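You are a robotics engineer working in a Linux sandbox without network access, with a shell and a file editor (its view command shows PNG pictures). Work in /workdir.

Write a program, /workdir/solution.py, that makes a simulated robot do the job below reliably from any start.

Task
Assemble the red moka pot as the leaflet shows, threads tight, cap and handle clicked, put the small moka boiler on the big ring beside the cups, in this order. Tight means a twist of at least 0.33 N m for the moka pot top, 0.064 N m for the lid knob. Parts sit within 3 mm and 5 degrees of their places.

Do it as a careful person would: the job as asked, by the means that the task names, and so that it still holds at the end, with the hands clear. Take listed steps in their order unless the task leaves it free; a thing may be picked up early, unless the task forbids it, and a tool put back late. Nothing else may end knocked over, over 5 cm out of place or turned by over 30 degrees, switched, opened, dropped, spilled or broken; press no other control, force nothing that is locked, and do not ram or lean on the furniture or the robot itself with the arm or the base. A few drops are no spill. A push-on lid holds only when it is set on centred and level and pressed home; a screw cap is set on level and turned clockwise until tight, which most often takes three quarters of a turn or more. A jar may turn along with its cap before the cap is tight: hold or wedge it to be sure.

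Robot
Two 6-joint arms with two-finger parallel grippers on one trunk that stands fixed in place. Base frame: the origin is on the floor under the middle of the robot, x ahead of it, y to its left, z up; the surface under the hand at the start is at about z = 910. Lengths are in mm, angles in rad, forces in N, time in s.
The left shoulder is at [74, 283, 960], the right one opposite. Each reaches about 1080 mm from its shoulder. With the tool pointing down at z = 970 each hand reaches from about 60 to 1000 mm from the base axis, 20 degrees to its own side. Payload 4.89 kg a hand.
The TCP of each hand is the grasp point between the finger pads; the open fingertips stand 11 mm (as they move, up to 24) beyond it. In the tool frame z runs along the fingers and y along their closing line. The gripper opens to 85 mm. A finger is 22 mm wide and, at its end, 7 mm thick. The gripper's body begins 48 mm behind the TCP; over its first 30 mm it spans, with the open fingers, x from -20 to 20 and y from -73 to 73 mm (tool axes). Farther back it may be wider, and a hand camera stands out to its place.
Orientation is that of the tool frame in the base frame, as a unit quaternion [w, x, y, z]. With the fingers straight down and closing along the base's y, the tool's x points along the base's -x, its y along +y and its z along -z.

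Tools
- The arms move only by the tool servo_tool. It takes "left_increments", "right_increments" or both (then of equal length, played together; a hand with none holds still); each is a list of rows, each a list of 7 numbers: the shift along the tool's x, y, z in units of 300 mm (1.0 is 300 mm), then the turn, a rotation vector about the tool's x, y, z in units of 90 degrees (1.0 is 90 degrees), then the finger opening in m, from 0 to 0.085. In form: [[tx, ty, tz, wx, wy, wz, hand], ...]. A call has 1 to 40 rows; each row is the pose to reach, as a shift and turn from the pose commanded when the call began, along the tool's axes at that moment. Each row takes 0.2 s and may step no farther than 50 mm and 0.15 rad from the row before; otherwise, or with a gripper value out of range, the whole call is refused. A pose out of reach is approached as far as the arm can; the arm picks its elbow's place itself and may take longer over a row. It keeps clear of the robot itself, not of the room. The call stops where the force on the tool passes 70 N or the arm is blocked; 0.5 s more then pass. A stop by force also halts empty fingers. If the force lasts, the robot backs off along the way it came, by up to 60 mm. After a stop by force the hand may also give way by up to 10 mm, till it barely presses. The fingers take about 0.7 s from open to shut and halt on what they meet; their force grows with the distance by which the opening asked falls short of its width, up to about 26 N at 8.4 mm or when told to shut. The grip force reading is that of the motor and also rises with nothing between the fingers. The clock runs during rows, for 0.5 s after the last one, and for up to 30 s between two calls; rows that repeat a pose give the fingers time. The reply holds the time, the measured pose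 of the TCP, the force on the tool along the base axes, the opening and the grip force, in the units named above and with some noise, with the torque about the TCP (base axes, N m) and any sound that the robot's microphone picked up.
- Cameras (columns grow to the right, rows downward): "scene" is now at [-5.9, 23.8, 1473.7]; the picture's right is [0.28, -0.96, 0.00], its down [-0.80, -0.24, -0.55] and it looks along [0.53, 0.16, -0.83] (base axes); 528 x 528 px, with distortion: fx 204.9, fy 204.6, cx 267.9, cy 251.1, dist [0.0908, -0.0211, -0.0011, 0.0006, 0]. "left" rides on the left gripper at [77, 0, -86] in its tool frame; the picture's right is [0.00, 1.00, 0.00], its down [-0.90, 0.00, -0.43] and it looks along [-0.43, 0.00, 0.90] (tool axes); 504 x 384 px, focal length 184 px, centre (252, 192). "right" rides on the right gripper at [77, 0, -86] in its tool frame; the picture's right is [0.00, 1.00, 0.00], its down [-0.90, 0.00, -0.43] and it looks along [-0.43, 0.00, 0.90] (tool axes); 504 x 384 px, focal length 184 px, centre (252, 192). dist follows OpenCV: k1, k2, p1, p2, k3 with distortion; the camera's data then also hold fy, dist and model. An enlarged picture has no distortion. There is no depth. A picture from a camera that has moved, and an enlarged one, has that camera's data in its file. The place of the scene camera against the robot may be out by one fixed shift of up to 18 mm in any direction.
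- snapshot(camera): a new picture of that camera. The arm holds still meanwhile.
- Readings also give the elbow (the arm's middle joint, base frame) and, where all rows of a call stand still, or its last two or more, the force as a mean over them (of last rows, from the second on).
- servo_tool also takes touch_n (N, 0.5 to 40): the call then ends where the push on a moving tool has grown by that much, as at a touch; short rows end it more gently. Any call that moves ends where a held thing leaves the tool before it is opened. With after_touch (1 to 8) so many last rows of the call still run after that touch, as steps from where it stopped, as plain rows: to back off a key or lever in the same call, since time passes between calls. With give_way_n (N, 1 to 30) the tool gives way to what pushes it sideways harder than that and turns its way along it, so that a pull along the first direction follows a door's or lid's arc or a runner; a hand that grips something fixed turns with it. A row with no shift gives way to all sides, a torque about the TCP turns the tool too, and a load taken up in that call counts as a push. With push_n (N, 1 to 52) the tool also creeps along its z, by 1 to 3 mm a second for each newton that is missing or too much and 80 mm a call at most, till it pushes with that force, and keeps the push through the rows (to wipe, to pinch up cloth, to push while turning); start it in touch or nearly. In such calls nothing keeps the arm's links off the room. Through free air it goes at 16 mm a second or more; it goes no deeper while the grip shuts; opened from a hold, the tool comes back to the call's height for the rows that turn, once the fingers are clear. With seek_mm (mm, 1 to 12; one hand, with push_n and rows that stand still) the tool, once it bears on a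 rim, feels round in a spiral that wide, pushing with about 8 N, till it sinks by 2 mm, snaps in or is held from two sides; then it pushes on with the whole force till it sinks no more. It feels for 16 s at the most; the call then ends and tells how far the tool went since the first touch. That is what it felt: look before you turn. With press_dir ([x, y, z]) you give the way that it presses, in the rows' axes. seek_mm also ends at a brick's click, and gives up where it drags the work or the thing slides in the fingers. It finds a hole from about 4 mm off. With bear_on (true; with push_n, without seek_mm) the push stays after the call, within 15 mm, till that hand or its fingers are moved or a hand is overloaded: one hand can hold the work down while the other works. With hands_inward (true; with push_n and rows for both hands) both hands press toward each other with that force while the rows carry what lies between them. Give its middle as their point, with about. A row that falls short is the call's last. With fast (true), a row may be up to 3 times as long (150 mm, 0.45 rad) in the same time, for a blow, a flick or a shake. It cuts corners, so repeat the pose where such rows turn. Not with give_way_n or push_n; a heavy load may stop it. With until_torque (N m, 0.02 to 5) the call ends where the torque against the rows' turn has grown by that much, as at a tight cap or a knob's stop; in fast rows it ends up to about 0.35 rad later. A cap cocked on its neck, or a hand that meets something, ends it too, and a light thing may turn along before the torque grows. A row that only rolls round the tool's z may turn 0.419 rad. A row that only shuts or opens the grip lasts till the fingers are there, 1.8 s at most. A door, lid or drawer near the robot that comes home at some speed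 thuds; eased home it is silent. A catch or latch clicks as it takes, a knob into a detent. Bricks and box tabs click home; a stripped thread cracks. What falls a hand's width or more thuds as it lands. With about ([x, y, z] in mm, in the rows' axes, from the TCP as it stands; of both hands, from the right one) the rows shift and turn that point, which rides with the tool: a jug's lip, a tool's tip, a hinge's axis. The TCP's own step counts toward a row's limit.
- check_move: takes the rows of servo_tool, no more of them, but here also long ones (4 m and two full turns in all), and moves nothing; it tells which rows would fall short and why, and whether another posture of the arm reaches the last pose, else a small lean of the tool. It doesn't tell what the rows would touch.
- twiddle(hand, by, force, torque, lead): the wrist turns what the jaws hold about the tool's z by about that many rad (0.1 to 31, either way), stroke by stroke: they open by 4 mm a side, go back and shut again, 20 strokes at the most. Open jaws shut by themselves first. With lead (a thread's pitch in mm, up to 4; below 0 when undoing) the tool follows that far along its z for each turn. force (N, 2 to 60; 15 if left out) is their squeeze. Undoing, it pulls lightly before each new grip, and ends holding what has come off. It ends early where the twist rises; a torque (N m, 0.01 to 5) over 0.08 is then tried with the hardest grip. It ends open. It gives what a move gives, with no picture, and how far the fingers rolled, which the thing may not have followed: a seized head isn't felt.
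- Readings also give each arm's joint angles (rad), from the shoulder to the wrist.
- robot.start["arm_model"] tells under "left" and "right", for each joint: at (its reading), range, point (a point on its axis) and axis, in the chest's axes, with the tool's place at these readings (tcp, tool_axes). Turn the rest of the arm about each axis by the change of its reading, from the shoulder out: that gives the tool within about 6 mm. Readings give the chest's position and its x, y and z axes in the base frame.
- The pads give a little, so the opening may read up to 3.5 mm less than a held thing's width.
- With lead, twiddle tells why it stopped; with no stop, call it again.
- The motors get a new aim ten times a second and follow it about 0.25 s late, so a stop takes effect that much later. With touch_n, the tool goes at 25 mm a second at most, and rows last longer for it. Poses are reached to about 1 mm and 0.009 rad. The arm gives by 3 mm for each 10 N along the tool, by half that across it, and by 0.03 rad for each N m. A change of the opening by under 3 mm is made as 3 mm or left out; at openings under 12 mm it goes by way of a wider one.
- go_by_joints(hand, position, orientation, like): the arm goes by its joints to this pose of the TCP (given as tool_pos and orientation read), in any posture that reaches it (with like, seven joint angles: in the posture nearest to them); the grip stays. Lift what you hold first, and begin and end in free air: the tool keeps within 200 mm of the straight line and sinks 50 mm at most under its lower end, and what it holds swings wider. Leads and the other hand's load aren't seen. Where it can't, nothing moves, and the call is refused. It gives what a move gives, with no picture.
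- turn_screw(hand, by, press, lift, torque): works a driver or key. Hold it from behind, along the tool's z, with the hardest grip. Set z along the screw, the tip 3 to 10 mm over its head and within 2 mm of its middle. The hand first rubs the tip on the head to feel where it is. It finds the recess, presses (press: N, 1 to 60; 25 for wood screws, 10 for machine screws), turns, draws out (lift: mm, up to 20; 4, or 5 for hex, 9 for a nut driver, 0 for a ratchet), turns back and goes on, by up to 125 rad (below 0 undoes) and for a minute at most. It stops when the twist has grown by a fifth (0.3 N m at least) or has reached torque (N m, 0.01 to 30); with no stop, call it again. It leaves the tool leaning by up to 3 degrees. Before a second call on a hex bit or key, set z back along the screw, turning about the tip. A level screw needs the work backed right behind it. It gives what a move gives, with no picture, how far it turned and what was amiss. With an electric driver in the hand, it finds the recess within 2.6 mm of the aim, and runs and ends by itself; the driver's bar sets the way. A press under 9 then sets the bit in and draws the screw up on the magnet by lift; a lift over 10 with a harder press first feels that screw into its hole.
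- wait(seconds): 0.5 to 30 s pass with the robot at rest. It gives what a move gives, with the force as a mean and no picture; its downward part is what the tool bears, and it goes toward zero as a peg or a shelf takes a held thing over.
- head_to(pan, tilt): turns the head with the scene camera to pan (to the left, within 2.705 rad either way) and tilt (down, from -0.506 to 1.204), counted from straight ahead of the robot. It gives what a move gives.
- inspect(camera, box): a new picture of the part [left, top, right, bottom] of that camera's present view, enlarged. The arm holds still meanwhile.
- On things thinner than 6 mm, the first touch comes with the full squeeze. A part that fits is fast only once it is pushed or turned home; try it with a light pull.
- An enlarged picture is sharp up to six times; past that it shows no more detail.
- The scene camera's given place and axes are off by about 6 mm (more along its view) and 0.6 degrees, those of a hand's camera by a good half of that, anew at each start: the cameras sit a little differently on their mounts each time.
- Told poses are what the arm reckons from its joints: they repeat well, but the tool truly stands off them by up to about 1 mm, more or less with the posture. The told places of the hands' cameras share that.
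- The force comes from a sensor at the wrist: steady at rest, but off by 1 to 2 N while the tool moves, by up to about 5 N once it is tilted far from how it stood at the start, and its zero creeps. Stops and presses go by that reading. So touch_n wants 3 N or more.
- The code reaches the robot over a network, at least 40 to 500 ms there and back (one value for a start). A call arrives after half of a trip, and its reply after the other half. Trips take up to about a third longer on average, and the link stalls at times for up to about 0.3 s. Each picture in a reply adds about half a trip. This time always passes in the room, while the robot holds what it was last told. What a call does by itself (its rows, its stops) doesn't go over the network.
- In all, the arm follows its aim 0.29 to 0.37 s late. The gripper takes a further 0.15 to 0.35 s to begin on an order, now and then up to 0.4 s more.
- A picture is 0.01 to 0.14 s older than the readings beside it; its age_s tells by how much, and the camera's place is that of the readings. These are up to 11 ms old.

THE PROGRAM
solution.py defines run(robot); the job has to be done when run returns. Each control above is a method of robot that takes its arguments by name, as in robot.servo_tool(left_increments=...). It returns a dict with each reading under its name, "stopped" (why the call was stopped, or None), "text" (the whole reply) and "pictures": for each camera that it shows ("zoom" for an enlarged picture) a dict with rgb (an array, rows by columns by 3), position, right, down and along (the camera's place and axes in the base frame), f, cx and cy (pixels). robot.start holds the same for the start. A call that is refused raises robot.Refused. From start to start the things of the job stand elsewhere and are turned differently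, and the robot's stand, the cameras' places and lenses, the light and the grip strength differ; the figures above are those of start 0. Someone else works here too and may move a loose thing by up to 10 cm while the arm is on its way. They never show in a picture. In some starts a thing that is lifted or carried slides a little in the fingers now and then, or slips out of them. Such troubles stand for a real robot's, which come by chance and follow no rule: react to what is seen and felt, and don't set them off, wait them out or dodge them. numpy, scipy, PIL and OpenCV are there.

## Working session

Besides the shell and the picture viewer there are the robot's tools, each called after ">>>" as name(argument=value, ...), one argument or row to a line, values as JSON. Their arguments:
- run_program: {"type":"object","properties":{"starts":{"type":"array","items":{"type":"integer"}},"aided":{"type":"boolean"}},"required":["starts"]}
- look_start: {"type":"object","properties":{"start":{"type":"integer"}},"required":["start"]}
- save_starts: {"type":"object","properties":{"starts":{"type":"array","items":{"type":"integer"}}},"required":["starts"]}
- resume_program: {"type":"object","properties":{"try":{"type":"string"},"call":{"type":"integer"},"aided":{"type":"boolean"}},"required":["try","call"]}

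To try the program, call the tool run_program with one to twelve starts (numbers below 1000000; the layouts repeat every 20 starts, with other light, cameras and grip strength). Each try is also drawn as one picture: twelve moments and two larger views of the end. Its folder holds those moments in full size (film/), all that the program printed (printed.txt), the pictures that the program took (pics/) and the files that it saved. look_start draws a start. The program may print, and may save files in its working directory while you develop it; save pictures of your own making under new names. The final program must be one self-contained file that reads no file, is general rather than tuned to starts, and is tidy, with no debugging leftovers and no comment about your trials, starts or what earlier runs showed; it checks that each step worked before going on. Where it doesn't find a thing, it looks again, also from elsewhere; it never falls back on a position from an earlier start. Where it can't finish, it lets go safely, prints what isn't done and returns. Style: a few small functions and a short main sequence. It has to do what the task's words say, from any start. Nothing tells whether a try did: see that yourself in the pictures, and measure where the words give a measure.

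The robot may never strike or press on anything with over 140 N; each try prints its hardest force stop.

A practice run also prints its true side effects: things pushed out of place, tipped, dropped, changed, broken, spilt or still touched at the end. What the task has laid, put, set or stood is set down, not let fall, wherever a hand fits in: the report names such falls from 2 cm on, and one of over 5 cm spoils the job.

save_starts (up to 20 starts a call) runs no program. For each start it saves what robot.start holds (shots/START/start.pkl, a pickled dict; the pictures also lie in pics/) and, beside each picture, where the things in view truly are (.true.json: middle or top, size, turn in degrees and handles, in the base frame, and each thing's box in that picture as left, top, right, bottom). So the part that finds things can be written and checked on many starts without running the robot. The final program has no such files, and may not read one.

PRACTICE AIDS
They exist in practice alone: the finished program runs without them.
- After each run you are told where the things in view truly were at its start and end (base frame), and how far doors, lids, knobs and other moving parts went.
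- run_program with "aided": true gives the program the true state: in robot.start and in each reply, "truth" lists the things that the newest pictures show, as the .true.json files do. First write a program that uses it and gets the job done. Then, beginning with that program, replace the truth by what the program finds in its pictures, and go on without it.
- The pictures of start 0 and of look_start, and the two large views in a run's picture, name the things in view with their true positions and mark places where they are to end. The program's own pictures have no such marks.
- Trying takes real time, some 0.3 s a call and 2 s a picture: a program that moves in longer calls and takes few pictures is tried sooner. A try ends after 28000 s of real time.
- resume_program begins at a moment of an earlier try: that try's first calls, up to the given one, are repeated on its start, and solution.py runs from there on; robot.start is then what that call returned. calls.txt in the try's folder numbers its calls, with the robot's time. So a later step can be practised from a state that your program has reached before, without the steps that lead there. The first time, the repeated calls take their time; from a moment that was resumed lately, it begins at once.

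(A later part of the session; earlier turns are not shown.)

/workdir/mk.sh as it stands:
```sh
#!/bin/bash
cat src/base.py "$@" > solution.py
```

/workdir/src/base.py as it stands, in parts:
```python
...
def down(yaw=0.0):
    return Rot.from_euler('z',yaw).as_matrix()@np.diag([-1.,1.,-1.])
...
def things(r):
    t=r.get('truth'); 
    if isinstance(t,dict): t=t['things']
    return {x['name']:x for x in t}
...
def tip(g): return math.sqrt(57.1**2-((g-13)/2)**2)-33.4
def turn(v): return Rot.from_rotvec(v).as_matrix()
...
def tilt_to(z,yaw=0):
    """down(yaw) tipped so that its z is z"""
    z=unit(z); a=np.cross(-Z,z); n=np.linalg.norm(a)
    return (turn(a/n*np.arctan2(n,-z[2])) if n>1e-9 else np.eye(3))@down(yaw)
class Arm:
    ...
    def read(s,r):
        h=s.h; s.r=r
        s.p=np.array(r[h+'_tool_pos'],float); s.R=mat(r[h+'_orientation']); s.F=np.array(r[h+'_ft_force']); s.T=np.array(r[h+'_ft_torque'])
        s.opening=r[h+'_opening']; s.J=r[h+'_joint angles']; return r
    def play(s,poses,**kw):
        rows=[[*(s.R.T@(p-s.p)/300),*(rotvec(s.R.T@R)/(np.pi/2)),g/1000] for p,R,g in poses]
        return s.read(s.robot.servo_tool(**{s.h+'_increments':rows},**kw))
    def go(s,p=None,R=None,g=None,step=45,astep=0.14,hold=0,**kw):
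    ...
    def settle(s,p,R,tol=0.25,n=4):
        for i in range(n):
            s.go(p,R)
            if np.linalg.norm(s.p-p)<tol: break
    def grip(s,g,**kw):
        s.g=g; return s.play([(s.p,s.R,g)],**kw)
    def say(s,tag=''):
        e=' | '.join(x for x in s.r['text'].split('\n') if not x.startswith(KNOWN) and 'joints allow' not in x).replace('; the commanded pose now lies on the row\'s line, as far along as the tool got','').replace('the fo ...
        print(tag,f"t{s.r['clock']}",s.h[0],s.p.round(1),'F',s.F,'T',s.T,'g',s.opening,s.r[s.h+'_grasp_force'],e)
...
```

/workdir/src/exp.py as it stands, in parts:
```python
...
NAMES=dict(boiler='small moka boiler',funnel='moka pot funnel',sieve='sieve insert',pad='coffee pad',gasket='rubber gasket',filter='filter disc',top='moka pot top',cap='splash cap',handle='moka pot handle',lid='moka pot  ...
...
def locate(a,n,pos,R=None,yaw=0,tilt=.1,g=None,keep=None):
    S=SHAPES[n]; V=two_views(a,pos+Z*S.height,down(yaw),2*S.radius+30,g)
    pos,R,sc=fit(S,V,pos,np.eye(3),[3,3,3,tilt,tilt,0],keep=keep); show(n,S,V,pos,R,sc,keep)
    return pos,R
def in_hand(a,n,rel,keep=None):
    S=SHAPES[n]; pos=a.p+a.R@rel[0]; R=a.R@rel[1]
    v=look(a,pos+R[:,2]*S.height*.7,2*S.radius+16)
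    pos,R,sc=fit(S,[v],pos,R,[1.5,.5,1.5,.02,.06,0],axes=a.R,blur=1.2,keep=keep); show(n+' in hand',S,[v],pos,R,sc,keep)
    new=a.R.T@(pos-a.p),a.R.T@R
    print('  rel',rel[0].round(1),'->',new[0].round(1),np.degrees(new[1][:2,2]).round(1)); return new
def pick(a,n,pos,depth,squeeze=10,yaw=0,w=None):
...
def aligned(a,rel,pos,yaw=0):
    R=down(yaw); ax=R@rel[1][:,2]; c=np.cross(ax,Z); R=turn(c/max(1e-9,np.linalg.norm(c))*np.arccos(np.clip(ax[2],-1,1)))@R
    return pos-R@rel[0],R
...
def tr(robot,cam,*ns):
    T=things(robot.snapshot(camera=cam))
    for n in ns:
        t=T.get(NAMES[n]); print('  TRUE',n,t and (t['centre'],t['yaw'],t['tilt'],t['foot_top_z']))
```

>>> resume_program(
  try="020_start0",
  call=314,
  aided=true,
)

```text
start 0: the program ran to its end; ended at 455 s after 19 calls; force stops 0; side effects: pot handle is still touched; picture: runs/021_start0/film.png
truly, at the start (base frame, mm): small moka boiler middle [510.0, 81.0, 939.0], turned -110.0 degrees; moka pot funnel middle [510.0, 247.0, 944.0], turned -165.0 degrees; sieve insert middle [381.0, 521.0, 918.0], turned 60.0 degrees; coffee pad middle [558.0, 404.0, 921.0], turned -91.0 degrees; rubber gasket middle [406.0, 381.0, 929.0], turned -90.0 degrees; filter disc middle [406.0, 281.0, 928.0], turned -90.0 degrees; moka pot lid middle [520.0, -54.0, 930.0], turned -67.0 degrees; moka pot top middle [371.0, 111.0, 950.0], turned -161.0 degrees; splash cap middle [378.0, -41.0, 926.0], turned 20.0 degrees; moka pot handle middle [406.0, -89.0, 926.0], turned -86.0 degrees; lid knob middle [458.0, -157.0, 928.0], turned -13.0 degrees; big ring beside the cups top [745.0, -195.0, 912.0], turned -90.0 degrees; long beech board middle [451.0, 331.0, 924.0], turned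 -90.0 degrees; saucer middle [680.0, 260.0, 918.0], turned -90.0 degrees; short beech board middle [459.0, -99.0, 914.0], turned -86.0 degrees; saucer middle [700.0, 400.0, 918.0], turned -90.0 degrees
truly, at the end (base frame, mm): small moka boiler middle [518.0, 85.0, 940.0], turned 163.0 degrees; moka pot lid middle [520.0, -54.0, 930.0], turned -67.0 degrees; moka pot top middle [512.0, 81.0, 998.0], turned -162.0 degrees; splash cap middle [515.0, 83.0, 1021.0], turned 24.0 degrees; moka pot handle middle [465.0, 68.0, 1003.0], turned -167.0 degrees; lid knob middle [458.0, -157.0, 928.0], turned -13.0 degrees; big ring beside the cups top [745.0, -195.0, 912.0], turned -90.0 degrees; espresso cup middle [645.0, 80.0, 938.0], turned 150.0 degrees; short beech board middle [459.0, -99.0, 914.0], turned -86.0 degrees; long beech board middle [451.0, 331.0, 924.0], turned -90.0 degrees; espresso cup middle [750.0, 70.0, 938.0], turned 110.0 degrees; top cutlery unit drawer middle [540.0, 202.0, 780.0], slid to 0.0 (shut 0.0, open 475.0); saucer middle [680.0, 260.0, 918.0], turned -90.0 degrees; teaspoon middle [730.0, 175.0, 917.0], turned 5.0 degrees; moka pot leaflet middle [441.0, -502.0, 1043.0], turned -98.0 degrees; oven mode dial middle [325.0, -230.0, 802.0], turned to 0.0 degrees (shut 0.0, open 270.0)
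truly, parts that move: oven mode dial turns from 0 (shut) to 270 (open) degrees: 0 at the start, 0 to 0 on the way, 0 at the end; top cutlery unit drawer slides from 0 (shut) to 475 (open) mm: 0 at the start, 0 to 0 on the way, 0 at the end
  fit in hand [ 461.5  140.4 1123.6] [-1.  -0.8] 0.54
[-6.3  0.  27. ] [-7.31 -0.01 27.46] [-0.51  0.82 -0.01]
  fit top [514.4  78.5 955.4] [0. 0.] 0.33
[  -0.     -0.   -167.09]
above t434.2 l [ 468.2   68.4 1058.2] F [-0.1  0.5 -0.1] T [-0.06 -0.01  0.01] g 16.0 25.8 
down t436.9 l [ 468.    67.6 1042.8] F [-0.2  0.9  0.6] T [-0.12 -0.07  0.02] g 16.0 25.7 stopped in row 10 (left hand): touch
socket at [40.7   0.54 59.84]
  TRUE handle ([465.0, 66.0, 1003.0], -167.0, 1, [974.0, 1033.0])
  TRUE top ([511.0, 78.0, 997.0], -167.0, 0, [957.0, 1037.0])
seek t454.9 l [ 468.5   69.  1042.3] F [-0.7 -1.1  8.3] T [-0.1   0.   -0.01] g 16.0 25.4 the left tool went since the first touch: [0.5, 1.4, -0.3]
socket at [39.84 -0.71 59.35]
  TRUE handle ([465.0, 68.0, 1003.0], -167.0, 1, [973.0, 1033.0])
  TRUE top ([512.0, 81.0, 998.0], -162.0, 1, [956.0, 1039.0])
```

```bash
cd /workdir && tail -6 runs/021_start0/calls.txt | tr '\n' ';'; cat > src/t12.py <<'EOF'
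def run(robot):
    L=Arm(robot,'left'); L.g=0; top=np.array([514.4,78.5,956.5]); p=L.p.copy()
    L.grip(24); L.go(p+Z*22); tr(robot,'left','handle','top'); L.grip(0); L.go(p,step=3,touch_n=4); L.say('touch'); print('  tips',L.p[2]-tip(0)-top[2])
    for f in (8,12,16,20,24):
        L.play([(L.p,L.R,0)]*4,push_n=f); L.say('push'); print('  tips',L.p[2]-tip(0)-top[2])
        if 'heard' in L.r['text']: break
    L.go(L.p+Z*70); L.say(); print(L.r['text'][-300:]); tr(robot,'left','handle','top')
    n='lid'; rel=pick(L,n,np.array([520,-54,918.]),22,10)
    L.go([top[0],top[1],1130],down()); rel=in_hand(L,n,rel)
    p,R=aligned(L,rel,top+Z*85); L.go(p+Z*30,R); L.settle(p,R)
    L.go(p-Z*14,R,step=2,touch_n=4); L.say('down'); print('  foot at',(L.p+L.R@rel[0]-top).round(1),'tips',L.p[2]-tip(68)-top[2])
    L.grip(76); L.go(L.p+Z*60); tr(robot,'left','lid','top')
    lid,_=locate(L,'lid',top+Z*74.5,tilt=0,g=85,keep=lambda P:P[:,2]>6); print(lid-top)
    n='knob'; rel=pick(L,n,np.array([458,-157,918.]),8,10)
    L.go([top[0],top[1],1150],down(-2.2)); L.say(); print(L.J); rel=in_hand(L,n,rel)
    p,R=aligned(L,rel,lid+Z*27,-2.2); L.go(p+Z*30,R); L.settle(p,R)
    L.go(p-Z*14,R,step=2,touch_n=4); L.say('down'); print('  foot at',(L.p+L.R@rel[0]-lid).round(1)); tr(robot,'scene','lid','knob'); print(L.J)
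EOF
./mk.sh src/vision.py src/exp.py src/t12.py
```

```text
328 434.2 s servo_tool;329 436.9 s servo_tool;330 437.1 s inspect;331 437.3 s snapshot;332 454.9 s servo_tool;333 455.1 s snapshot;
```

>>> resume_program(
  try="021_start0",
  call=331,
  aided=true,
)

```text
start 0: the program ran to its end; ended at 514 s after 62 calls; force stops 0; side effects: pot knob is still touched; picture: runs/022_start0/film.png
truly, at the start (base frame, mm): small moka boiler middle [510.0, 81.0, 939.0], turned -110.0 degrees; moka pot funnel middle [510.0, 247.0, 944.0], turned -165.0 degrees; sieve insert middle [381.0, 521.0, 918.0], turned 60.0 degrees; coffee pad middle [558.0, 404.0, 921.0], turned -91.0 degrees; rubber gasket middle [406.0, 381.0, 929.0], turned -90.0 degrees; filter disc middle [406.0, 281.0, 928.0], turned -90.0 degrees; moka pot lid middle [520.0, -54.0, 930.0], turned -67.0 degrees; moka pot top middle [371.0, 111.0, 950.0], turned -161.0 degrees; splash cap middle [378.0, -41.0, 926.0], turned 20.0 degrees; moka pot handle middle [406.0, -89.0, 926.0], turned -86.0 degrees; lid knob middle [458.0, -157.0, 928.0], turned -13.0 degrees; big ring beside the cups top [745.0, -195.0, 912.0], turned -90.0 degrees; long beech board middle [451.0, 331.0, 924.0], turned -90.0 degrees; saucer middle [680.0, 260.0, 918.0], turned -90.0 degrees; short beech board middle [459.0, -99.0, 914.0], turned -86.0 degrees; saucer middle [700.0, 400.0, 918.0], turned -90.0 degrees
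truly, at the end (base frame, mm): small moka boiler middle [517.0, 81.0, 939.0], turned 159.0 degrees; moka pot lid middle [515.0, 79.0, 1043.0], turned -66.0 degrees; moka pot top middle [512.0, 78.0, 997.0], turned -166.0 degrees; moka pot handle middle [465.0, 66.0, 1002.0], turned -165.0 degrees; lid knob middle [516.0, 81.0, 1066.0], turned -138.0 degrees; big ring beside the cups top [745.0, -195.0, 912.0], turned -90.0 degrees; espresso cup middle [645.0, 80.0, 938.0], turned 150.0 degrees; short beech board middle [459.0, -99.0, 914.0], turned -86.0 degrees; espresso cup middle [750.0, 70.0, 938.0], turned 110.0 degrees; saucer middle [680.0, 260.0, 918.0], turned -90.0 degrees; teaspoon middle [730.0, 175.0, 917.0], turned 5.0 degrees; long beech board middle [451.0, 331.0, 924.0], turned -90.0 degrees; top cutlery unit drawer middle [540.0, 202.0, 780.0], slid to 0.0 (shut 0.0, open 475.0); moka pot leaflet middle [441.0, -502.0, 1043.0], turned -98.0 degrees; sugar bowl lid middle [885.0, 145.0, 986.0], turned -90.0 degrees; sugar bowl middle [885.0, 145.0, 942.0], turned -90.0 degrees
truly, parts that move: top cutlery unit drawer slides from 0 (shut) to 475 (open) mm: 0 at the start, 0 to 0 on the way, 0 at the end; oven mode dial turns from 0 (shut) to 270 (open) degrees: 0 at the start, 0 to 0 on the way, 0 at the end; swing-top jar lid turns from 0 (shut) to 192 (open) degrees: 192 at the start, 192 to 192 on the way, 192 at the end
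094
push t447.4 l [ 467.4   67.3 1055.7] F [-3.3  0.6 11.7] T [-0.02  0.    0.01] g 0.0 15.6 
  tips 75.87117135000949
push t449.0 l [ 467.3   67.1 1055.6] F [-2.9  1.3 15.4] T [-0.01 -0.1   0.02] g 0.0 16.4 
  tips 75.77117135000935
push t450.7 l [ 467.4   66.9 1055.4] F [-3.6  1.5 19.7] T [ 0.02 -0.14  0.02] g 0.0 16.1 
  tips 75.57117135000954
push t452.3 l [ 467.4   66.9 1054.6] F [-5.1  2.  21.3] T [-0.01 -0.04  0.04] g 0.0 15.7 heard: snap
  tips 74.77117135000935
 t453.5 l [ 467.7   67.3 1114. ] F [ 0.3  1.1 -0.4] T [-0.15  0.04  0.02] g 0.0 20.8 
0
right_joint angles: [0.101, -0.257, 0.0, 1.433, 1.182, 1.569, 0.101]
right_elbow: [-48.0, -423.9, 1371.1]
left joints allow a turn about the tool's z of: [3.665, -2.269]
chest position: [-0.1, 0.2, 960.1]
chest axes: [[1.0, 0.0, 0.0], [0.0, 1.0, 0.0], [0.0, 0.0, 1.0]]
head pan, tilt: [0.29, 0.988]
  TRUE handle ([465.0, 66.0, 1002.0], -165.0, 0, [972.0, 1031.0])
  TRUE top ([512.0, 78.0, 997.0], -166.0, 0, [957.0, 1037.0])
  fit lid [519.  -53.7 916.6] [-0.2 -0.2] 0.55
at lid t465.6 l [518.9 -53.6 935.4] F [0.  0.6 0.1] T [-0.08  0.    0.02] g 80.3 0.0 
grip t467.0 l [519.1 -53.5 935.2] F [-0.2 -0.1  0.8] T [ 0.03 -0.07  0.01] g 67.9 20.9 
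  fit lid in hand [ 514.8   78.5 1110.2] [-0.3 -0.4] 0.52
  rel [ 0.   0.  18.6] -> [-0.5  0.1 19.2] [ 0.3 -0.5]
down t479.8 l [ 514.1   78.9 1049.1] F [-0.6  1.   0.7] T [-0.16 -0.09  0.02] g 67.9 22.1 stopped in row 7 (left hand): touch
  foot at [ 0.2  0.2 73.4] tips 75.95841729121662
  TRUE lid ([515.0, 79.0, 1043.0], -66.0, 0, [1031.0, 1055.0])
  TRUE top ([512.0, 78.0, 997.0], -166.0, 0, [957.0, 1037.0])
  fit lid [ 514.1   78.9 1029.8] [0. 0.] 0.42
[-0.3   0.41 73.26]
  fit knob [ 456.4 -156.5  916.6] [ 2.3 -2. ] 0.46
at knob t498.0 l [ 457.6 -157.7  952.9] F [ 0.5  0.5 -0.3] T [-0.06  0.07  0.03] g 36.3 0.0 
grip t499.4 l [ 457.7 -157.7  953.3] F [ 0.1  0.9 -0.2] T [-0.12  0.01  0.02] g 23.8 21.0 
 t506.1 l [ 514.2   78.7 1150.5] F [ 0.4  0.3 -0.3] T [-0.03  0.04  0.01] g 23.8 21.0 
[0.407, 0.14, 0.0, 1.401, 1.546, 1.571, -1.789]
  fit knob in hand [ 511.7   75.4 1109. ] [2.4 3.4] 0.52
  rel [ 0.   0.  36.8] -> [-4.2 -0.2 41.5] [4.3 0.2]
down t513.5 l [ 514.8   79.7 1093.5] F [-0.1  0.6  0.2] T [-0.07  0.    0.02] g 23.8 21.6 stopped in row 5 (left hand): touch
  foot at [ 0.2 -0.3 22.1]
  TRUE lid ([515.0, 79.0, 1043.0], -66.0, 0, [1031.0, 1055.0])
  TRUE knob ([516.0, 81.0, 1066.0], -138.0, 3, [1055.0, 1077.0])
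[0.436, 0.145, 0.0, 1.55, 1.717, 1.642, -1.765]
```

```bash
cd /workdir && tail -12 runs/022_start0/calls.txt | tr '\n' ';'; cat > src/t13.py <<'EOF'
def run(robot):
    L=Arm(robot,'left'); L.g=10; lid=np.array([514.1,78.9,1029.8]); rel=np.array([0,0,36.3]),down().T
    L.go(L.p+Z*20)
    L.go(R=down(-0.5)); L.go(R=down(1.0));  L.go(R=down(2.4)); print(L.J)
    p,R=aligned(L,rel,lid+Z*27,2.4); L.settle(p,R)
    L.go(p-Z*14,R,step=2,touch_n=4); L.say('down'); print('  foot at',(L.p+L.R@rel[0]-lid).round(1)); tr(robot,'scene','lid','knob'); print(L.J)
    for k in range(16):
        if L.J[6]<-2.3:
            L.grip(34); 
            for i in range(2): L.go(R=L.R@turn(-Z*2.6))
            L.grip(10)
        L.play([(L.p,L.R@turn(Z*0.18*i),10) for i in (1,2,3,4,4,4)],push_n=8); L.say('turn')
        T=things(robot.snapshot(camera='left')); print('   ',[(T[NAMES[n]]['yaw'],T[NAMES[n]]['foot_top_z'][0]) for n in ('knob','lid','top') if NAMES[n] in T])
        if L.T[2]>0.1: break
EOF
./mk.sh src/vision.py src/exp.py src/t13.py
```

```text
382 499.4 s servo_tool;383 500.6 s servo_tool;384 502.1 s servo_tool;385 506.1 s servo_tool;386 506.3 s inspect;387 507.6 s servo_tool;388 508.7 s servo_tool;389 509.7 s servo_tool;390 510.8 s servo_tool;391 511.8 s servo_tool;392 513.5 s servo_tool;393 513.6 s snapshot;
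```

>>> resume_program(
  try="022_start0",
  call=393,
  aided=true,
)

```text
start 0: the program ran to its end; ended at 593 s after 50 calls; force stops 0; side effects: pot knob is still touched; picture: runs/023_start0/film.png
truly, at the start (base frame, mm): small moka boiler middle [510.0, 81.0, 939.0], turned -110.0 degrees; moka pot funnel middle [510.0, 247.0, 944.0], turned -165.0 degrees; sieve insert middle [381.0, 521.0, 918.0], turned 60.0 degrees; coffee pad middle [558.0, 404.0, 921.0], turned -91.0 degrees; rubber gasket middle [406.0, 381.0, 929.0], turned -90.0 degrees; filter disc middle [406.0, 281.0, 928.0], turned -90.0 degrees; moka pot lid middle [520.0, -54.0, 930.0], turned -67.0 degrees; moka pot top middle [371.0, 111.0, 950.0], turned -161.0 degrees; splash cap middle [378.0, -41.0, 926.0], turned 20.0 degrees; moka pot handle middle [406.0, -89.0, 926.0], turned -86.0 degrees; lid knob middle [458.0, -157.0, 928.0], turned -13.0 degrees; big ring beside the cups top [745.0, -195.0, 912.0], turned -90.0 degrees; long beech board middle [451.0, 331.0, 924.0], turned -90.0 degrees; saucer middle [680.0, 260.0, 918.0], turned -90.0 degrees; short beech board middle [459.0, -99.0, 914.0], turned -86.0 degrees; saucer middle [700.0, 400.0, 918.0], turned -90.0 degrees
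truly, at the end (base frame, mm): small moka boiler middle [517.0, 80.0, 939.0], turned 159.0 degrees; moka pot lid middle [515.0, 78.0, 1043.0], turned -69.0 degrees; moka pot top middle [512.0, 77.0, 997.0], turned -167.0 degrees; moka pot handle middle [465.0, 66.0, 1002.0], turned -165.0 degrees; lid knob middle [515.0, 78.0, 1057.0], turned -175.0 degrees; big ring beside the cups top [745.0, -195.0, 912.0], turned -90.0 degrees; espresso cup middle [645.0, 80.0, 938.0], turned 150.0 degrees; short beech board middle [459.0, -99.0, 914.0], turned -86.0 degrees; espresso cup middle [750.0, 70.0, 938.0], turned 110.0 degrees; saucer middle [680.0, 260.0, 918.0], turned -90.0 degrees; teaspoon middle [730.0, 175.0, 917.0], turned 5.0 degrees; long beech board middle [451.0, 331.0, 924.0], turned -90.0 degrees; top cutlery unit drawer middle [540.0, 202.0, 780.0], slid to 0.0 (shut 0.0, open 475.0); moka pot leaflet middle [441.0, -502.0, 1043.0], turned -98.0 degrees; sugar bowl lid middle [885.0, 145.0, 986.0], turned -90.0 degrees; sugar bowl middle [885.0, 145.0, 942.0], turned -90.0 degrees
truly, parts that move: top cutlery unit drawer slides from 0 (shut) to 475 (open) mm: 0 at the start, 0 to 0 on the way, 0 at the end; oven mode dial turns from 0 (shut) to 270 (open) degrees: 0 at the start, 0 to 0 on the way, 0 at the end; swing-top jar lid turns from 0 (shut) to 192 (open) degrees: 192 at the start, 192 to 192 on the way, 192 at the end
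 79.0, 1044.0], -66.0, 1, [1031.0, 1056.0])
  TRUE knob ([515.0, 79.0, 1059.0], 125.0, 1, [1048.0, 1069.0])
[0.403, 0.148, 0.0, 1.564, 1.717, 1.564, 2.805]
turn t533.5 l [ 514.4   78.4 1082.9] F [-0.8  0.7  7. ] T [-0.04  0.02  0.04] g 23.8 21.4 
    [(84.0, 1048.0), (-68.0, 1031.0), (-166.0, 957.0)]
turn t535.8 l [ 514.2   78.3 1082.8] F [-1.2  1.4  7. ] T [-0.04  0.05  0.03] g 23.8 22.1 
    [(42.0, 1048.0), (-68.0, 1031.0), (-166.0, 957.0)]
turn t538.1 l [ 514.2   78.6 1082.7] F [-2.7  1.3  9. ] T [-0.07  0.13  0.02] g 23.8 21.4 
    [(1.0, 1048.0), (-68.0, 1031.0), (-166.0, 957.0)]
turn t540.3 l [ 514.1   78.9 1082.6] F [-0.9  1.4  8.5] T [-0.01  0.04  0.03] g 23.8 21.4 
    [(-40.0, 1047.0), (-68.0, 1031.0), (-166.0, 957.0)]
turn t542.6 l [ 514.6   79.1 1082.5] F [-0.6  1.5  8.6] T [ 0.   -0.13  0.02] g 23.8 21.3 
    [(-81.0, 1047.0), (-68.0, 1031.0), (-167.0, 957.0)]
turn t544.9 l [ 514.8   79.1 1082.4] F [-0.8  1.2  6.7] T [-0.04 -0.03  0.03] g 23.8 21.4 
    [(-122.0, 1047.0), (-68.0, 1031.0), (-167.0, 957.0)]
turn t547.2 l [ 515.1   78.8 1082.3] F [-0.1  0.6  9.2] T [0.02 0.07 0.03] g 23.8 21.5 
    [(-164.0, 1047.0), (-68.0, 1031.0), (-167.0, 957.0)]
turn t549.5 l [ 514.8   78.4 1082.2] F [-0.2  1.4  8.7] T [-0.04  0.04  0.03] g 23.8 21.3 
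    [(155.0, 1047.0), (-68.0, 1031.0), (-167.0, 957.0)]
turn t564.5 l [ 514.9   79.1 1078.6] F [0.2 1.5 8. ] T [-0.1   0.06  0.03] g 23.8 25.6 
    [(114.0, 1047.0), (-68.0, 1031.0), (-167.0, 957.0)]
turn t566.8 l [ 515.1   78.8 1078.5] F [-0.5  0.8  8.7] T [-0.03  0.    0.03] g 23.8 25.7 
    [(72.0, 1047.0), (-68.0, 1031.0), (-167.0, 957.0)]
turn t569.1 l [ 515.1   78.2 1078.3] F [-0.1  0.5  8.6] T [-0.03  0.06  0.02] g 23.8 25.6 
    [(31.0, 1047.0), (-68.0, 1031.0), (-167.0, 957.0)]
turn t571.3 l [ 514.8   78.2 1078.3] F [-0.4 -2.   7.8] T [-0.17 -0.07  0.04] g 23.8 25.7 
    [(-10.0, 1047.0), (-68.0, 1031.0), (-167.0, 957.0)]
turn t573.6 l [ 514.4   78.4 1078.3] F [-0.1 -0.8  6.6] T [-0.18  0.04  0.03] g 23.8 26.3 
    [(-51.0, 1047.0), (-68.0, 1031.0), (-167.0, 957.0)]
turn t575.8 l [ 514.3   78.2 1078.2] F [-0.9  2.   8.9] T [-0.11  0.11  0.03] g 23.8 26.0 
    [(-93.0, 1046.0), (-69.0, 1031.0), (-167.0, 957.0)]
turn t578.1 l [ 514.1   78.6 1078.1] F [-0.7  1.1  8.3] T [-0.02  0.04  0.01] g 23.8 25.8 
    [(-134.0, 1046.0), (-69.0, 1031.0), (-167.0, 957.0)]
turn t592.9 l [ 514.4   78.7 1074.5] F [-0.9  0.9  9.1] T [-0.03  0.06  0.03] g 23.8 26.0 
    [(-175.0, 1046.0), (-69.0, 1031.0), (-167.0, 957.0)]
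```

```bash
cd /workdir && tail -2 runs/023_start0/calls.txt | tr '\n' ';'; cat > src/t13.py <<'EOF'
def run(robot):
    L=Arm(robot,'left'); L.g=10
    for k in range(14):
        L.play([(L.p,L.R@turn(Z*0.07*i),10) for i in (1,2,3,4,4,4)],push_n=10); 
        T=things(robot.snapshot(camera='left')); print(L.F[2],L.T[2],L.p[2],[(T[NAMES[n]]['yaw']) for n in ('knob','lid','top') if NAMES[n] in T],'heard' in L.r['text'])
        if L.T[2]>0.15 or L.J[6]<-2.7: break
EOF
./mk.sh src/vision.py src/exp.py src/t13.py
```

```text
442 592.9 s servo_tool;443 593.0 s snapshot;
```

>>> resume_program(
  try="023_start0",
  call=443,
  aided=true,
)

```text
start 0: the program ran to its end; ended at 625 s after 28 calls; force stops 0; side effects: pot knob is still touched; picture: runs/024_start0/film.png
truly, at the start (base frame, mm): small moka boiler middle [510.0, 81.0, 939.0], turned -110.0 degrees; moka pot funnel middle [510.0, 247.0, 944.0], turned -165.0 degrees; sieve insert middle [381.0, 521.0, 918.0], turned 60.0 degrees; coffee pad middle [558.0, 404.0, 921.0], turned -91.0 degrees; rubber gasket middle [406.0, 381.0, 929.0], turned -90.0 degrees; filter disc middle [406.0, 281.0, 928.0], turned -90.0 degrees; moka pot lid middle [520.0, -54.0, 930.0], turned -67.0 degrees; moka pot top middle [371.0, 111.0, 950.0], turned -161.0 degrees; splash cap middle [378.0, -41.0, 926.0], turned 20.0 degrees; moka pot handle middle [406.0, -89.0, 926.0], turned -86.0 degrees; lid knob middle [458.0, -157.0, 928.0], turned -13.0 degrees; big ring beside the cups top [745.0, -195.0, 912.0], turned -90.0 degrees; long beech board middle [451.0, 331.0, 924.0], turned -90.0 degrees; saucer middle [680.0, 260.0, 918.0], turned -90.0 degrees; short beech board middle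 [459.0, -99.0, 914.0], turned -86.0 degrees; saucer middle [700.0, 400.0, 918.0], turned -90.0 degrees
truly, at the end (base frame, mm): small moka boiler middle [517.0, 81.0, 939.0], turned 158.0 degrees; moka pot lid middle [516.0, 79.0, 1043.0], turned -69.0 degrees; moka pot top middle [512.0, 78.0, 997.0], turned -168.0 degrees; moka pot handle middle [465.0, 67.0, 1002.0], turned -166.0 degrees; lid knob middle [516.0, 79.0, 1056.0], turned -39.0 degrees; big ring beside the cups top [745.0, -195.0, 912.0], turned -90.0 degrees; espresso cup middle [645.0, 80.0, 938.0], turned 150.0 degrees; short beech board middle [459.0, -99.0, 914.0], turned -86.0 degrees; espresso cup middle [750.0, 70.0, 938.0], turned 110.0 degrees; saucer middle [680.0, 260.0, 918.0], turned -90.0 degrees; teaspoon middle [730.0, 175.0, 917.0], turned 5.0 degrees; long beech board middle [451.0, 331.0, 924.0], turned -90.0 degrees; top cutlery unit drawer middle [540.0, 202.0, 780.0], slid to 0.0 (shut 0.0, open 475.0); moka pot leaflet middle [441.0, -502.0, 1043.0], turned -98.0 degrees; sugar bowl middle [885.0, 145.0, 942.0], turned -90.0 degrees; saucer middle [700.0, 400.0, 918.0], turned -90.0 degrees
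truly, parts that move: top cutlery unit drawer slides from 0 (shut) to 475 (open) mm: 0 at the start, 0 to 0 on the way, 0 at the end
11.5 0.03 1074.2 [169.0, -69.0, -167.0] False
11.5 0.02 1074.2 [153.0, -69.0, -167.0] False
9.2 0.03 1074.2 [137.0, -69.0, -167.0] False
9.0 0.05 1074.1 [121.0, -69.0, -167.0] False
10.3 0.02 1074.1 [105.0, -69.0, -167.0] False
9.0 0.02 1074.1 [89.0, -69.0, -167.0] False
10.3 0.02 1074.0 [73.0, -69.0, -167.0] False
8.3 0.03 1074.0 [57.0, -69.0, -167.0] False
8.4 0.02 1073.9 [41.0, -69.0, -167.0] False
8.6 0.03 1073.9 [25.0, -69.0, -168.0] False
9.3 0.03 1073.8 [9.0, -69.0, -168.0] False
8.6 0.02 1073.8 [-7.0, -69.0, -168.0] False
11.2 0.02 1073.7 [-23.0, -69.0, -168.0] False
8.7 0.02 1073.7 [-39.0, -69.0, -168.0] False
```

>>> resume_program(
  try="024_start0",
  call=471,
  aided=true,
)

```text
start 0: the program ran to its end; ended at 629 s after 4 calls; force stops 0; side effects: pot knob is still touched; picture: runs/025_start0/film.png
truly, at the start (base frame, mm): small moka boiler middle [510.0, 81.0, 939.0], turned -110.0 degrees; moka pot funnel middle [510.0, 247.0, 944.0], turned -165.0 degrees; sieve insert middle [381.0, 521.0, 918.0], turned 60.0 degrees; coffee pad middle [558.0, 404.0, 921.0], turned -91.0 degrees; rubber gasket middle [406.0, 381.0, 929.0], turned -90.0 degrees; filter disc middle [406.0, 281.0, 928.0], turned -90.0 degrees; moka pot lid middle [520.0, -54.0, 930.0], turned -67.0 degrees; moka pot top middle [371.0, 111.0, 950.0], turned -161.0 degrees; splash cap middle [378.0, -41.0, 926.0], turned 20.0 degrees; moka pot handle middle [406.0, -89.0, 926.0], turned -86.0 degrees; lid knob middle [458.0, -157.0, 928.0], turned -13.0 degrees; big ring beside the cups top [745.0, -195.0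, 912.0], turned -90.0 degrees; long beech board middle [451.0, 331.0, 924.0], turned -90.0 degrees; saucer middle [680.0, 260.0, 918.0], turned -90.0 degrees; short beech board middle [459.0, -99.0, 914.0], turned -86.0 degrees; saucer middle [700.0, 400.0, 918.0], turned -90.0 degrees
truly, at the end (base frame, mm): small moka boiler middle [518.0, 81.0, 939.0], turned 158.0 degrees; moka pot lid middle [516.0, 78.0, 1043.0], turned -70.0 degrees; moka pot top middle [513.0, 78.0, 997.0], turned -168.0 degrees; moka pot handle middle [466.0, 67.0, 1002.0], turned -166.0 degrees; lid knob middle [516.0, 78.0, 1056.0], turned -71.0 degrees; big ring beside the cups top [745.0, -195.0, 912.0], turned -90.0 degrees; espresso cup middle [645.0, 80.0, 938.0], turned 150.0 degrees; short beech board middle [459.0, -99.0, 914.0], turned -86.0 degrees; espresso cup middle [750.0, 70.0, 938.0], turned 110.0 degrees; saucer middle [680.0, 260.0, 918.0], turned -90.0 degrees; teaspoon middle [730.0, 175.0, 917.0], turned 5.0 degrees; long beech board middle [451.0, 331.0, 924.0], turned -90.0 degrees; top cutlery unit drawer middle [540.0, 202.0, 780.0], slid to 0.0 (shut 0.0, open 475.0); moka pot leaflet middle [441.0, -502.0, 1043.0], turned -98.0 degrees; sugar bowl middle [885.0, 145.0, 942.0], turned -90.0 degrees; saucer middle [700.0, 400.0, 918.0], turned -90.0 degrees
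truly, parts that move: top cutlery unit drawer slides from 0 (shut) to 475 (open) mm: 0 at the start, 0 to 0 on the way, 0 at the end
8.8 0.02 1073.7 [-56.0, -70.0, -168.0] False
11.2 0.03 1073.6 [-71.0, -70.0, -168.0] False
```

```bash
cd /workdir && cat > src/t13.py <<'EOF'
def run(robot):
    L=Arm(robot,'left'); L.g=10
    L.go(L.p+Z*3); L.say(); L.grip(34); L.go(L.p+Z*6)
    for i in range(2): L.go(R=L.R@turn(-Z*2.7))
    L.grip(10); L.say()
    for k in range(20):
        L.play([(L.p,L.R@turn(Z*0.07*i),10) for i in (1,2,3,4,4,4)],push_n=10); 
        T=things(robot.snapshot(camera='left')); print(L.F[2],L.T[2],L.p[2],[(T[NAMES[n]]['yaw']) for n in ('knob','lid','top') if NAMES[n] in T],'heard' in L.r['text'])
        if L.T[2]>0.15 or L.J[6]<-2.7: break
EOF
./mk.sh src/vision.py src/exp.py src/t13.py
```

```text
(no output)
```

>>> resume_program(
  try="025_start0",
  call=475,
  aided=true,
)

```text
start 0: the program ran to its end; ended at 688 s after 44 calls; force stops 0; side effects: pot knob is still touched; picture: runs/026_start0/film.png
truly, at the start (base frame, mm): small moka boiler middle [510.0, 81.0, 939.0], turned -110.0 degrees; moka pot funnel middle [510.0, 247.0, 944.0], turned -165.0 degrees; sieve insert middle [381.0, 521.0, 918.0], turned 60.0 degrees; coffee pad middle [558.0, 404.0, 921.0], turned -91.0 degrees; rubber gasket middle [406.0, 381.0, 929.0], turned -90.0 degrees; filter disc middle [406.0, 281.0, 928.0], turned -90.0 degrees; moka pot lid middle [520.0, -54.0, 930.0], turned -67.0 degrees; moka pot top middle [371.0, 111.0, 950.0], turned -161.0 degrees; splash cap middle [378.0, -41.0, 926.0], turned 20.0 degrees; moka pot handle middle [406.0, -89.0, 926.0], turned -86.0 degrees; lid knob middle [458.0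, -157.0, 928.0], turned -13.0 degrees; big ring beside the cups top [745.0, -195.0, 912.0], turned -90.0 degrees; long beech board middle [451.0, 331.0, 924.0], turned -90.0 degrees; saucer middle [680.0, 260.0, 918.0], turned -90.0 degrees; short beech board middle [459.0, -99.0, 914.0], turned -86.0 degrees; saucer middle [700.0, 400.0, 918.0], turned -90.0 degrees
truly, at the end (base frame, mm): small moka boiler middle [517.0, 80.0, 939.0], turned 152.0 degrees; moka pot lid middle [516.0, 79.0, 1043.0], turned 155.0 degrees; moka pot top middle [512.0, 78.0, 997.0], turned -174.0 degrees; moka pot handle middle [464.0, 73.0, 1002.0], turned -172.0 degrees; lid knob middle [516.0, 79.0, 1056.0], turned -14.0 degrees; big ring beside the cups top [745.0, -195.0, 912.0], turned -90.0 degrees; espresso cup middle [645.0, 80.0, 938.0], turned 150.0 degrees; short beech board middle [459.0, -99.0, 914.0], turned -86.0 degrees; espresso cup middle [750.0, 70.0, 938.0], turned 110.0 degrees; saucer middle [680.0, 260.0, 918.0], turned -90.0 degrees; teaspoon middle [730.0, 175.0, 917.0], turned 5.0 degrees; long beech board middle [451.0, 331.0, 924.0], turned -90.0 degrees; top cutlery unit drawer middle [540.0, 202.0, 780.0], slid to 0.0 (shut 0.0, open 475.0); moka pot leaflet middle [441.0, -502.0, 1043.0], turned -98.0 degrees; sugar bowl middle [885.0, 145.0, 942.0], turned -90.0 degrees; saucer middle [700.0, 400.0, 918.0], turned -90.0 degrees
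truly, parts that move: top cutlery unit drawer slides from 0 (shut) to 475 (open) mm: 0 at the start, 0 to 0 on the way, 0 at the end
 t630.4 l [ 514.9   78.6 1073.6] F [-0.8  0.8  4.6] T [0.   0.03 0.02] g 23.8 25.9 
 t644.5 l [ 514.7   78.3 1077.9] F [0.1 0.2 0.4] T [ 0.03 -0.04  0.  ] g 23.8 26.0 
11.3 0.02 1077.8 [-87.0, -70.0, -168.0] False
8.4 0.04 1077.8 [-103.0, -70.0, -168.0] False
8.5 0.04 1077.7 [-119.0, -70.0, -168.0] False
10.7 0.04 1077.7 [-135.0, -70.0, -168.0] False
8.7 0.04 1077.6 [-151.0, -70.0, -168.0] False
8.5 0.01 1077.7 [-167.0, -70.0, -168.0] False
10.6 0.03 1077.6 [177.0, -70.0, -168.0] False
9.9 0.03 1077.5 [160.0, -70.0, -168.0] False
10.5 0.06 1077.5 [144.0, -70.0, -168.0] False
10.4 0.1 1077.4 [129.0, -71.0, -168.0] False
10.5 0.07 1077.5 [113.0, -79.0, -169.0] False
10.6 0.11 1077.4 [97.0, -94.0, -171.0] False
9.4 0.07 1077.4 [81.0, -110.0, -171.0] False
11.6 0.12 1077.1 [65.0, -126.0, -172.0] False
8.9 0.11 1077.1 [49.0, -142.0, -172.0] False
8.6 0.11 1077.1 [34.0, -158.0, -173.0] False
9.1 0.11 1077.1 [18.0, -173.0, -173.0] False
9.3 0.11 1077.1 [2.0, 170.0, -174.0] False
11.0 0.1 1077.0 [-14.0, 155.0, -174.0] False
```

```bash
cd /workdir && tail -1 runs/026_start0/calls.txt; cat > src/t14.py <<'EOF'
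def run(robot):
    L=Arm(robot,'left'); G=Arm(robot,'right'); L.g=10
    L.go(L.p+Z*4); L.grip(40); L.go(L.p+Z*80); L.go([450,400,1300],down())
    G.read(L.r); rim=np.array([515.5,79,1037.5]); yaw=np.radians(8)
    G.go(rim+Z*120,down(yaw),g=85)
    for th,d,depth in ((0,0,28),(0,0,36),(0,0,44),(22,12,32),(32,12,30)):
        th=np.radians(th); e=np.array([np.cos(yaw),np.sin(yaw),0]); z=e*np.sin(th)-Z*np.cos(th); R=tilt_to(z,yaw)
        c=rim-e*(d+11/np.cos(th))*(d>0); p=c+z*(depth/np.cos(th)-tip(66))
        G.go(p-z*60,R); G.go(p,R,step=5,touch_n=4); G.say('at'); G.grip(50); G.say('grip'); F0=G.F[2]; p=G.p.copy()
        G.go(p+Z*6,R,step=3,hold=3); G.say('lift'); tr(robot,'right','top','lid')
        G.go(p-Z*1,R,step=2,touch_n=8); G.grip(85); G.go(p-z*60,R)
        t=things(robot.snapshot(camera='right'))[NAMES['lid']]; rim[:2]=t['centre'][:2]
EOF
./mk.sh src/vision.py src/exp.py src/t14.py
```

```text
519 687.9 s snapshot
```

>>> resume_program(
  try="026_start0",
  call=519,
  aided=true,
)

```text
start 0: the program ran to its end; ended at 764 s after 51 calls; force stops 0; side effects: none; picture: runs/027_start0/film.png
truly, at the start (base frame, mm): small moka boiler middle [510.0, 81.0, 939.0], turned -110.0 degrees; moka pot funnel middle [510.0, 247.0, 944.0], turned -165.0 degrees; sieve insert middle [381.0, 521.0, 918.0], turned 60.0 degrees; coffee pad middle [558.0, 404.0, 921.0], turned -91.0 degrees; rubber gasket middle [406.0, 381.0, 929.0], turned -90.0 degrees; filter disc middle [406.0, 281.0, 928.0], turned -90.0 degrees; moka pot lid middle [520.0, -54.0, 930.0], turned -67.0 degrees; moka pot top middle [371.0, 111.0, 950.0], turned -161.0 degrees; splash cap middle [378.0, -41.0, 926.0], turned 20.0 degrees; moka pot handle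 middle [406.0, -89.0, 926.0], turned -86.0 degrees; lid knob middle [458.0, -157.0, 928.0], turned -13.0 degrees; big ring beside the cups top [745.0, -195.0, 912.0], turned -90.0 degrees; long beech board middle [451.0, 331.0, 924.0], turned -90.0 degrees; saucer middle [680.0, 260.0, 918.0], turned -90.0 degrees; short beech board middle [459.0, -99.0, 914.0], turned -86.0 degrees; saucer middle [700.0, 400.0, 918.0], turned -90.0 degrees
truly, at the end (base frame, mm): small moka boiler middle [516.0, 81.0, 939.0], turned 151.0 degrees; moka pot lid middle [515.0, 79.0, 1043.0], turned 154.0 degrees; moka pot top middle [511.0, 79.0, 997.0], turned -174.0 degrees; moka pot handle middle [463.0, 74.0, 1002.0], turned -173.0 degrees; lid knob middle [515.0, 79.0, 1056.0], turned -15.0 degrees; big ring beside the cups top [745.0, -195.0, 912.0], turned -90.0 degrees; espresso cup middle [645.0, 80.0, 938.0], turned 150.0 degrees; short beech board middle [459.0, -99.0, 914.0], turned -86.0 degrees; long beech board middle [451.0, 331.0, 924.0], turned -90.0 degrees; espresso cup middle [750.0, 70.0, 938.0], turned 110.0 degrees; saucer middle [680.0, 260.0, 918.0], turned -90.0 degrees; top cutlery unit drawer middle [540.0, 202.0, 780.0], slid to 0.0 (shut 0.0, open 475.0); teaspoon middle [730.0, 175.0, 917.0], turned 5.0 degrees; saucer middle [700.0, 400.0, 918.0], turned -90.0 degrees; oven mode dial middle [325.0, -230.0, 802.0], turned to 0.0 degrees (shut 0.0, open 270.0); sugar bowl lid middle [885.0, 145.0, 986.0], turned -90.0 degrees
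truly, parts that move: top cutlery unit drawer slides from 0 (shut) to 475 (open) mm: 0 at the start, 0 to 0 on the way, 0 at the end; second cutlery unit drawer slides from 0 (shut) to 475 (open) mm: 0 at the start, 0 to 0 on the way, 0 at the end; oven mode dial turns from 0 (shut) to 270 (open) degrees: 0 at the start, 0 to 0 on the way, 0 at the end; kitchen scale tare button slides from 0 (shut) to 2 (open) mm: -0 at the start, -0 to -0 on the way, -0 at the end
at t705.3 r [ 516.1   79.5 1026.1] F [ 0.5 -0.4  0. ] T [0.03 0.05 0.01] g 85.0 0.1 
grip t706.7 r [ 516.1   79.3 1026.3] F [ 1.  -1.1  0.5] T [0.01 0.08 0.02] g 66.3 25.4 
lift t708.6 r [ 516.1   79.5 1031.2] F [ 0.5 -0.2 -4.6] T [ 0.01  0.02 -0.01] g 66.3 26.4 
  TRUE top ([512.0, 79.0, 1002.0], -174.0, 0, [961.0, 1043.0])
  TRUE lid ([515.0, 79.0, 1048.0], 155.0, 0, [1036.0, 1061.0])
at t717.6 r [ 515.4   79.2 1018.7] F [ 0.9 -0.3  0.2] T [0.03 0.09 0.  ] g 85.0 0.0 
grip t719.3 r [ 515.5   79.  1018.7] F [ 1.1 -1.1  0. ] T [0.04 0.08 0.  ] g 66.3 25.3 
lift t721.1 r [ 515.5   79.2 1023.4] F [ 0.6 -0.3 -4.3] T [ 0.04  0.02 -0.03] g 66.3 25.6 
  TRUE top ([511.0, 79.0, 1002.0], -174.0, 0, [961.0, 1042.0])
  TRUE lid ([515.0, 79.0, 1048.0], 155.0, 0, [1036.0, 1060.0])
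at t730.3 r [ 515.3   79.6 1018.2] F [ 0.4 -0.7  1.5] T [0.07 0.04 0.  ] g 85.0 0.1 stopped in row 13 (right hand): touch
grip t731.8 r [ 515.3   79.4 1018.3] F [ 1.  -1.6  0.3] T [0.05 0.06 0.  ] g 66.3 25.1 
lift t733.6 r [ 515.    79.5 1022.5] F [ 0.6 -0.6 -4.6] T [ 0.06  0.07 -0.02] g 66.3 25.3 
  TRUE top ([511.0, 79.0, 1001.0], -174.0, 1, [961.0, 1042.0])
  TRUE lid ([515.0, 79.0, 1048.0], 155.0, 1, [1035.0, 1060.0])
at t742.9 r [ 497.8   76.6 1021.6] F [ 0.6  1.1 -0.5] T [-0.17  0.02 -0.01] g 85.0 0.1 
grip t744.5 r [ 497.7   76.7 1021.8] F [0.3 1.6 0. ] T [-0.12  0.03  0.01] g 63.2 25.7 
lift t746.4 r [ 498.2   76.6 1026.5] F [ 1.   1.1 -5.1] T [-0.18  0.13 -0.03] g 63.2 25.9 
  TRUE top ([512.0, 79.0, 1002.0], -174.0, 0, [961.0, 1042.0])
  TRUE lid ([516.0, 79.0, 1048.0], 154.0, 0, [1036.0, 1060.0])
at t755.8 r [ 500.4   76.8 1021.7] F [ 0.8  1.9 -0.7] T [-0.3   0.02 -0.1 ] g 85.0 0.1 
grip t757.4 r [ 500.3   76.8 1021.9] F [ 0.8  1.2 -0.4] T [-0.28  0.08 -0.06] g 64.4 25.7 
lift t759.4 r [ 500.8   76.8 1026.7] F [ 0.5  1.5 -5.3] T [-0.25  0.   -0.09] g 64.4 25.8 
  TRUE top ([512.0, 79.0, 1002.0], -174.0, 1, [961.0, 1043.0])
  TRUE lid ([515.0, 79.0, 1048.0], 154.0, 1, [1036.0, 1061.0])
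```

```bash
cd /workdir && tail -1 runs/027_start0/calls.txt; cat > src/t15.py <<'EOF'
def run(robot):
    G=Arm(robot,'right'); pot=np.array([515.5,79,975.]); seen={}
    def note(r,tag):
        T=things(r); got=[n for n in ('funnel','sieve','pad','gasket','filter','cap') if NAMES[n] in T]
        for n in got: t=T[NAMES[n]]; seen[n]=(t['centre'],t['yaw'],t['tilt'],t['foot_top_z'])
        print(tag,got)
    G.go(pot+Z*170,down(),g=85)
    for d in ([77,0,170],[40,0,170],[0,0,150],[77,-80,130],[77,-160,110],[-60,-100,110],[77,-200,60]):
        G.go(pot+d,down()); note(robot.snapshot(camera='right'),d)
    G.go([450,-200,1300],down())
    note(robot.snapshot(camera='scene'),'scene')
    note(robot.inspect(camera='scene',box=[270,180,330,240]),'zoom')
    print(seen)
EOF
./mk.sh src/vision.py src/exp.py src/t15.py; cat src/t4.py
```

```text
570 763.9 s snapshot
def run(robot):
    L=Arm(robot,'left'); Rr=Arm(robot,'right'); T=things(robot.start)
    box=[110,0,394,216]
    for a,c,park in ((L,np.array([500,400,0]),[450,450,1300]),(Rr,np.array([480,0,0]),[450,-350,1300])):
        for z,yaws in ((1230,(0,1.5,-1.5)),(1080,(-2.2,0,2.2))):
            for yaw in yaws:
                a.go(c+Z*z,down(yaw),hold=1); robot.inspect(camera=a.h,box=box)
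        for zz in ([0.4,0,-1],[-0.4,0,-1]):
            a.go(c+Z*1150-np.array([zz[0]*200,0,0]),tilt_to(zz),hold=1); robot.inspect(camera=a.h,box=box)
        a.go(park,down())
    robot.head_to(pan=0,tilt=0.2)
    sc=robot.snapshot(camera='scene')['pictures']['scene']
    for a,n,w,depth in ((L,'moka pot funnel',54,8),(L,'rubber gasket',54,8),(L,'filter disc',53,8),(L,'sieve insert',43,7),(L,'moka pot top',66,15),(L,'small moka boiler',55,10),(Rr,'splash cap',20,7),(Rr,'moka pot lid',68,23.5),(Rr,'lid knob',24,8)):
        c=np.array(T[n]['centre']); top=T[n]['foot_top_z'][1]; yaw=0
        if n=='moka pot top': c[:2]+=7*np.array([np.cos(np.radians(19)),np.sin(np.radians(19))]); yaw=np.radians(19)
        if n=='small moka boiler': c[:2]+=[1,2]
        g=min(85,w+14); p=np.array([c[0],c[1],top-depth+tip(w)])
        a.go([*p[:2],1100],down(yaw),g=g); a.go(p+Z*12); a.go(p,step=10); a.grip(w-(4 if 'gasket' in n else 10)); a.say(n)
        a.go([*p[:2],1100]); 
        for zz in ([-0.2,0,-1],[-1.1,0,-1]):
            a.go([330,0,1410],tilt_to(zz),hold=1)
            zoom_at(robot,'scene',sc,a.p+a.R[:,2]*(tip(w)-depth+T[n]['size'][2]/2),max(T[n]['size'])*1.4)
        a.go([*p[:2],1100],down(yaw)); a.say('  back'); a.go(p+Z*8); a.go(p-Z*2,step=3,touch_n=3); a.grip(g); a.go([*p[:2],1100])
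        if n=='small moka boiler': a.go([450,450,1300],down())
```

>>> resume_program(
  try="027_start0",
  call=570,
  aided=true,
)

```text
start 0: the program ran to its end; ended at 780 s after 18 calls; force stops 0; side effects: none; picture: runs/028_start0/film.png
truly, at the start (base frame, mm): small moka boiler middle [510.0, 81.0, 939.0], turned -110.0 degrees; moka pot funnel middle [510.0, 247.0, 944.0], turned -165.0 degrees; sieve insert middle [381.0, 521.0, 918.0], turned 60.0 degrees; coffee pad middle [558.0, 404.0, 921.0], turned -91.0 degrees; rubber gasket middle [406.0, 381.0, 929.0], turned -90.0 degrees; filter disc middle [406.0, 281.0, 928.0], turned -90.0 degrees; moka pot lid middle [520.0, -54.0, 930.0], turned -67.0 degrees; moka pot top middle [371.0, 111.0, 950.0], turned -161.0 degrees; splash cap middle [378.0, -41.0, 926.0], turned 20.0 degrees; moka pot handle middle [406.0, -89.0, 926.0], turned -86.0 degrees; lid knob middle [458.0, -157.0, 928.0], turned -13.0 degrees; big ring beside the cups top [745.0, -195.0, 912.0], turned -90.0 degrees; long beech board middle [451.0, 331.0, 924.0], turned -90.0 degrees; saucer middle [680.0, 260.0, 918.0], turned -90.0 degrees; short beech board middle [459.0, -99.0, 914.0], turned -86.0 degrees; saucer middle [700.0, 400.0, 918.0], turned -90.0 degrees
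truly, at the end (base frame, mm): small moka boiler middle [516.0, 81.0, 939.0], turned 151.0 degrees; moka pot lid middle [515.0, 79.0, 1043.0], turned 154.0 degrees; moka pot top middle [511.0, 79.0, 997.0], turned -174.0 degrees; moka pot handle middle [463.0, 74.0, 1002.0], turned -173.0 degrees; lid knob middle [515.0, 79.0, 1056.0], turned -15.0 degrees; big ring beside the cups top [745.0, -195.0, 912.0], turned -90.0 degrees; long beech board middle [451.0, 331.0, 924.0], turned -90.0 degrees; short beech board middle [459.0, -99.0, 914.0], turned -86.0 degrees; moka pot leaflet middle [441.0, -502.0, 1043.0], turned -98.0 degrees
truly, parts that move: top cutlery unit drawer slides from 0 (shut) to 475 (open) mm: 0 at the start, 0 to 0 on the way, 0 at the end; second cutlery unit drawer slides from 0 (shut) to 475 (open) mm: 0 at the start, 0 to 0 on the way, 0 at the end; oven mode dial turns from 0 (shut) to 270 (open) degrees: 0 at the start, 0 to 0 on the way, 0 at the end; swing-top jar lid turns from 0 (shut) to 192 (open) degrees: 192 at the start, 192 to 192 on the way, 192 at the end
[77, 0, 170] []
[40, 0, 170] []
[0, 0, 150] []
[77, -80, 130] []
[77, -160, 110] []
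[-60, -100, 110] []
[77, -200, 60] []
scene []
zoom []
{}
```

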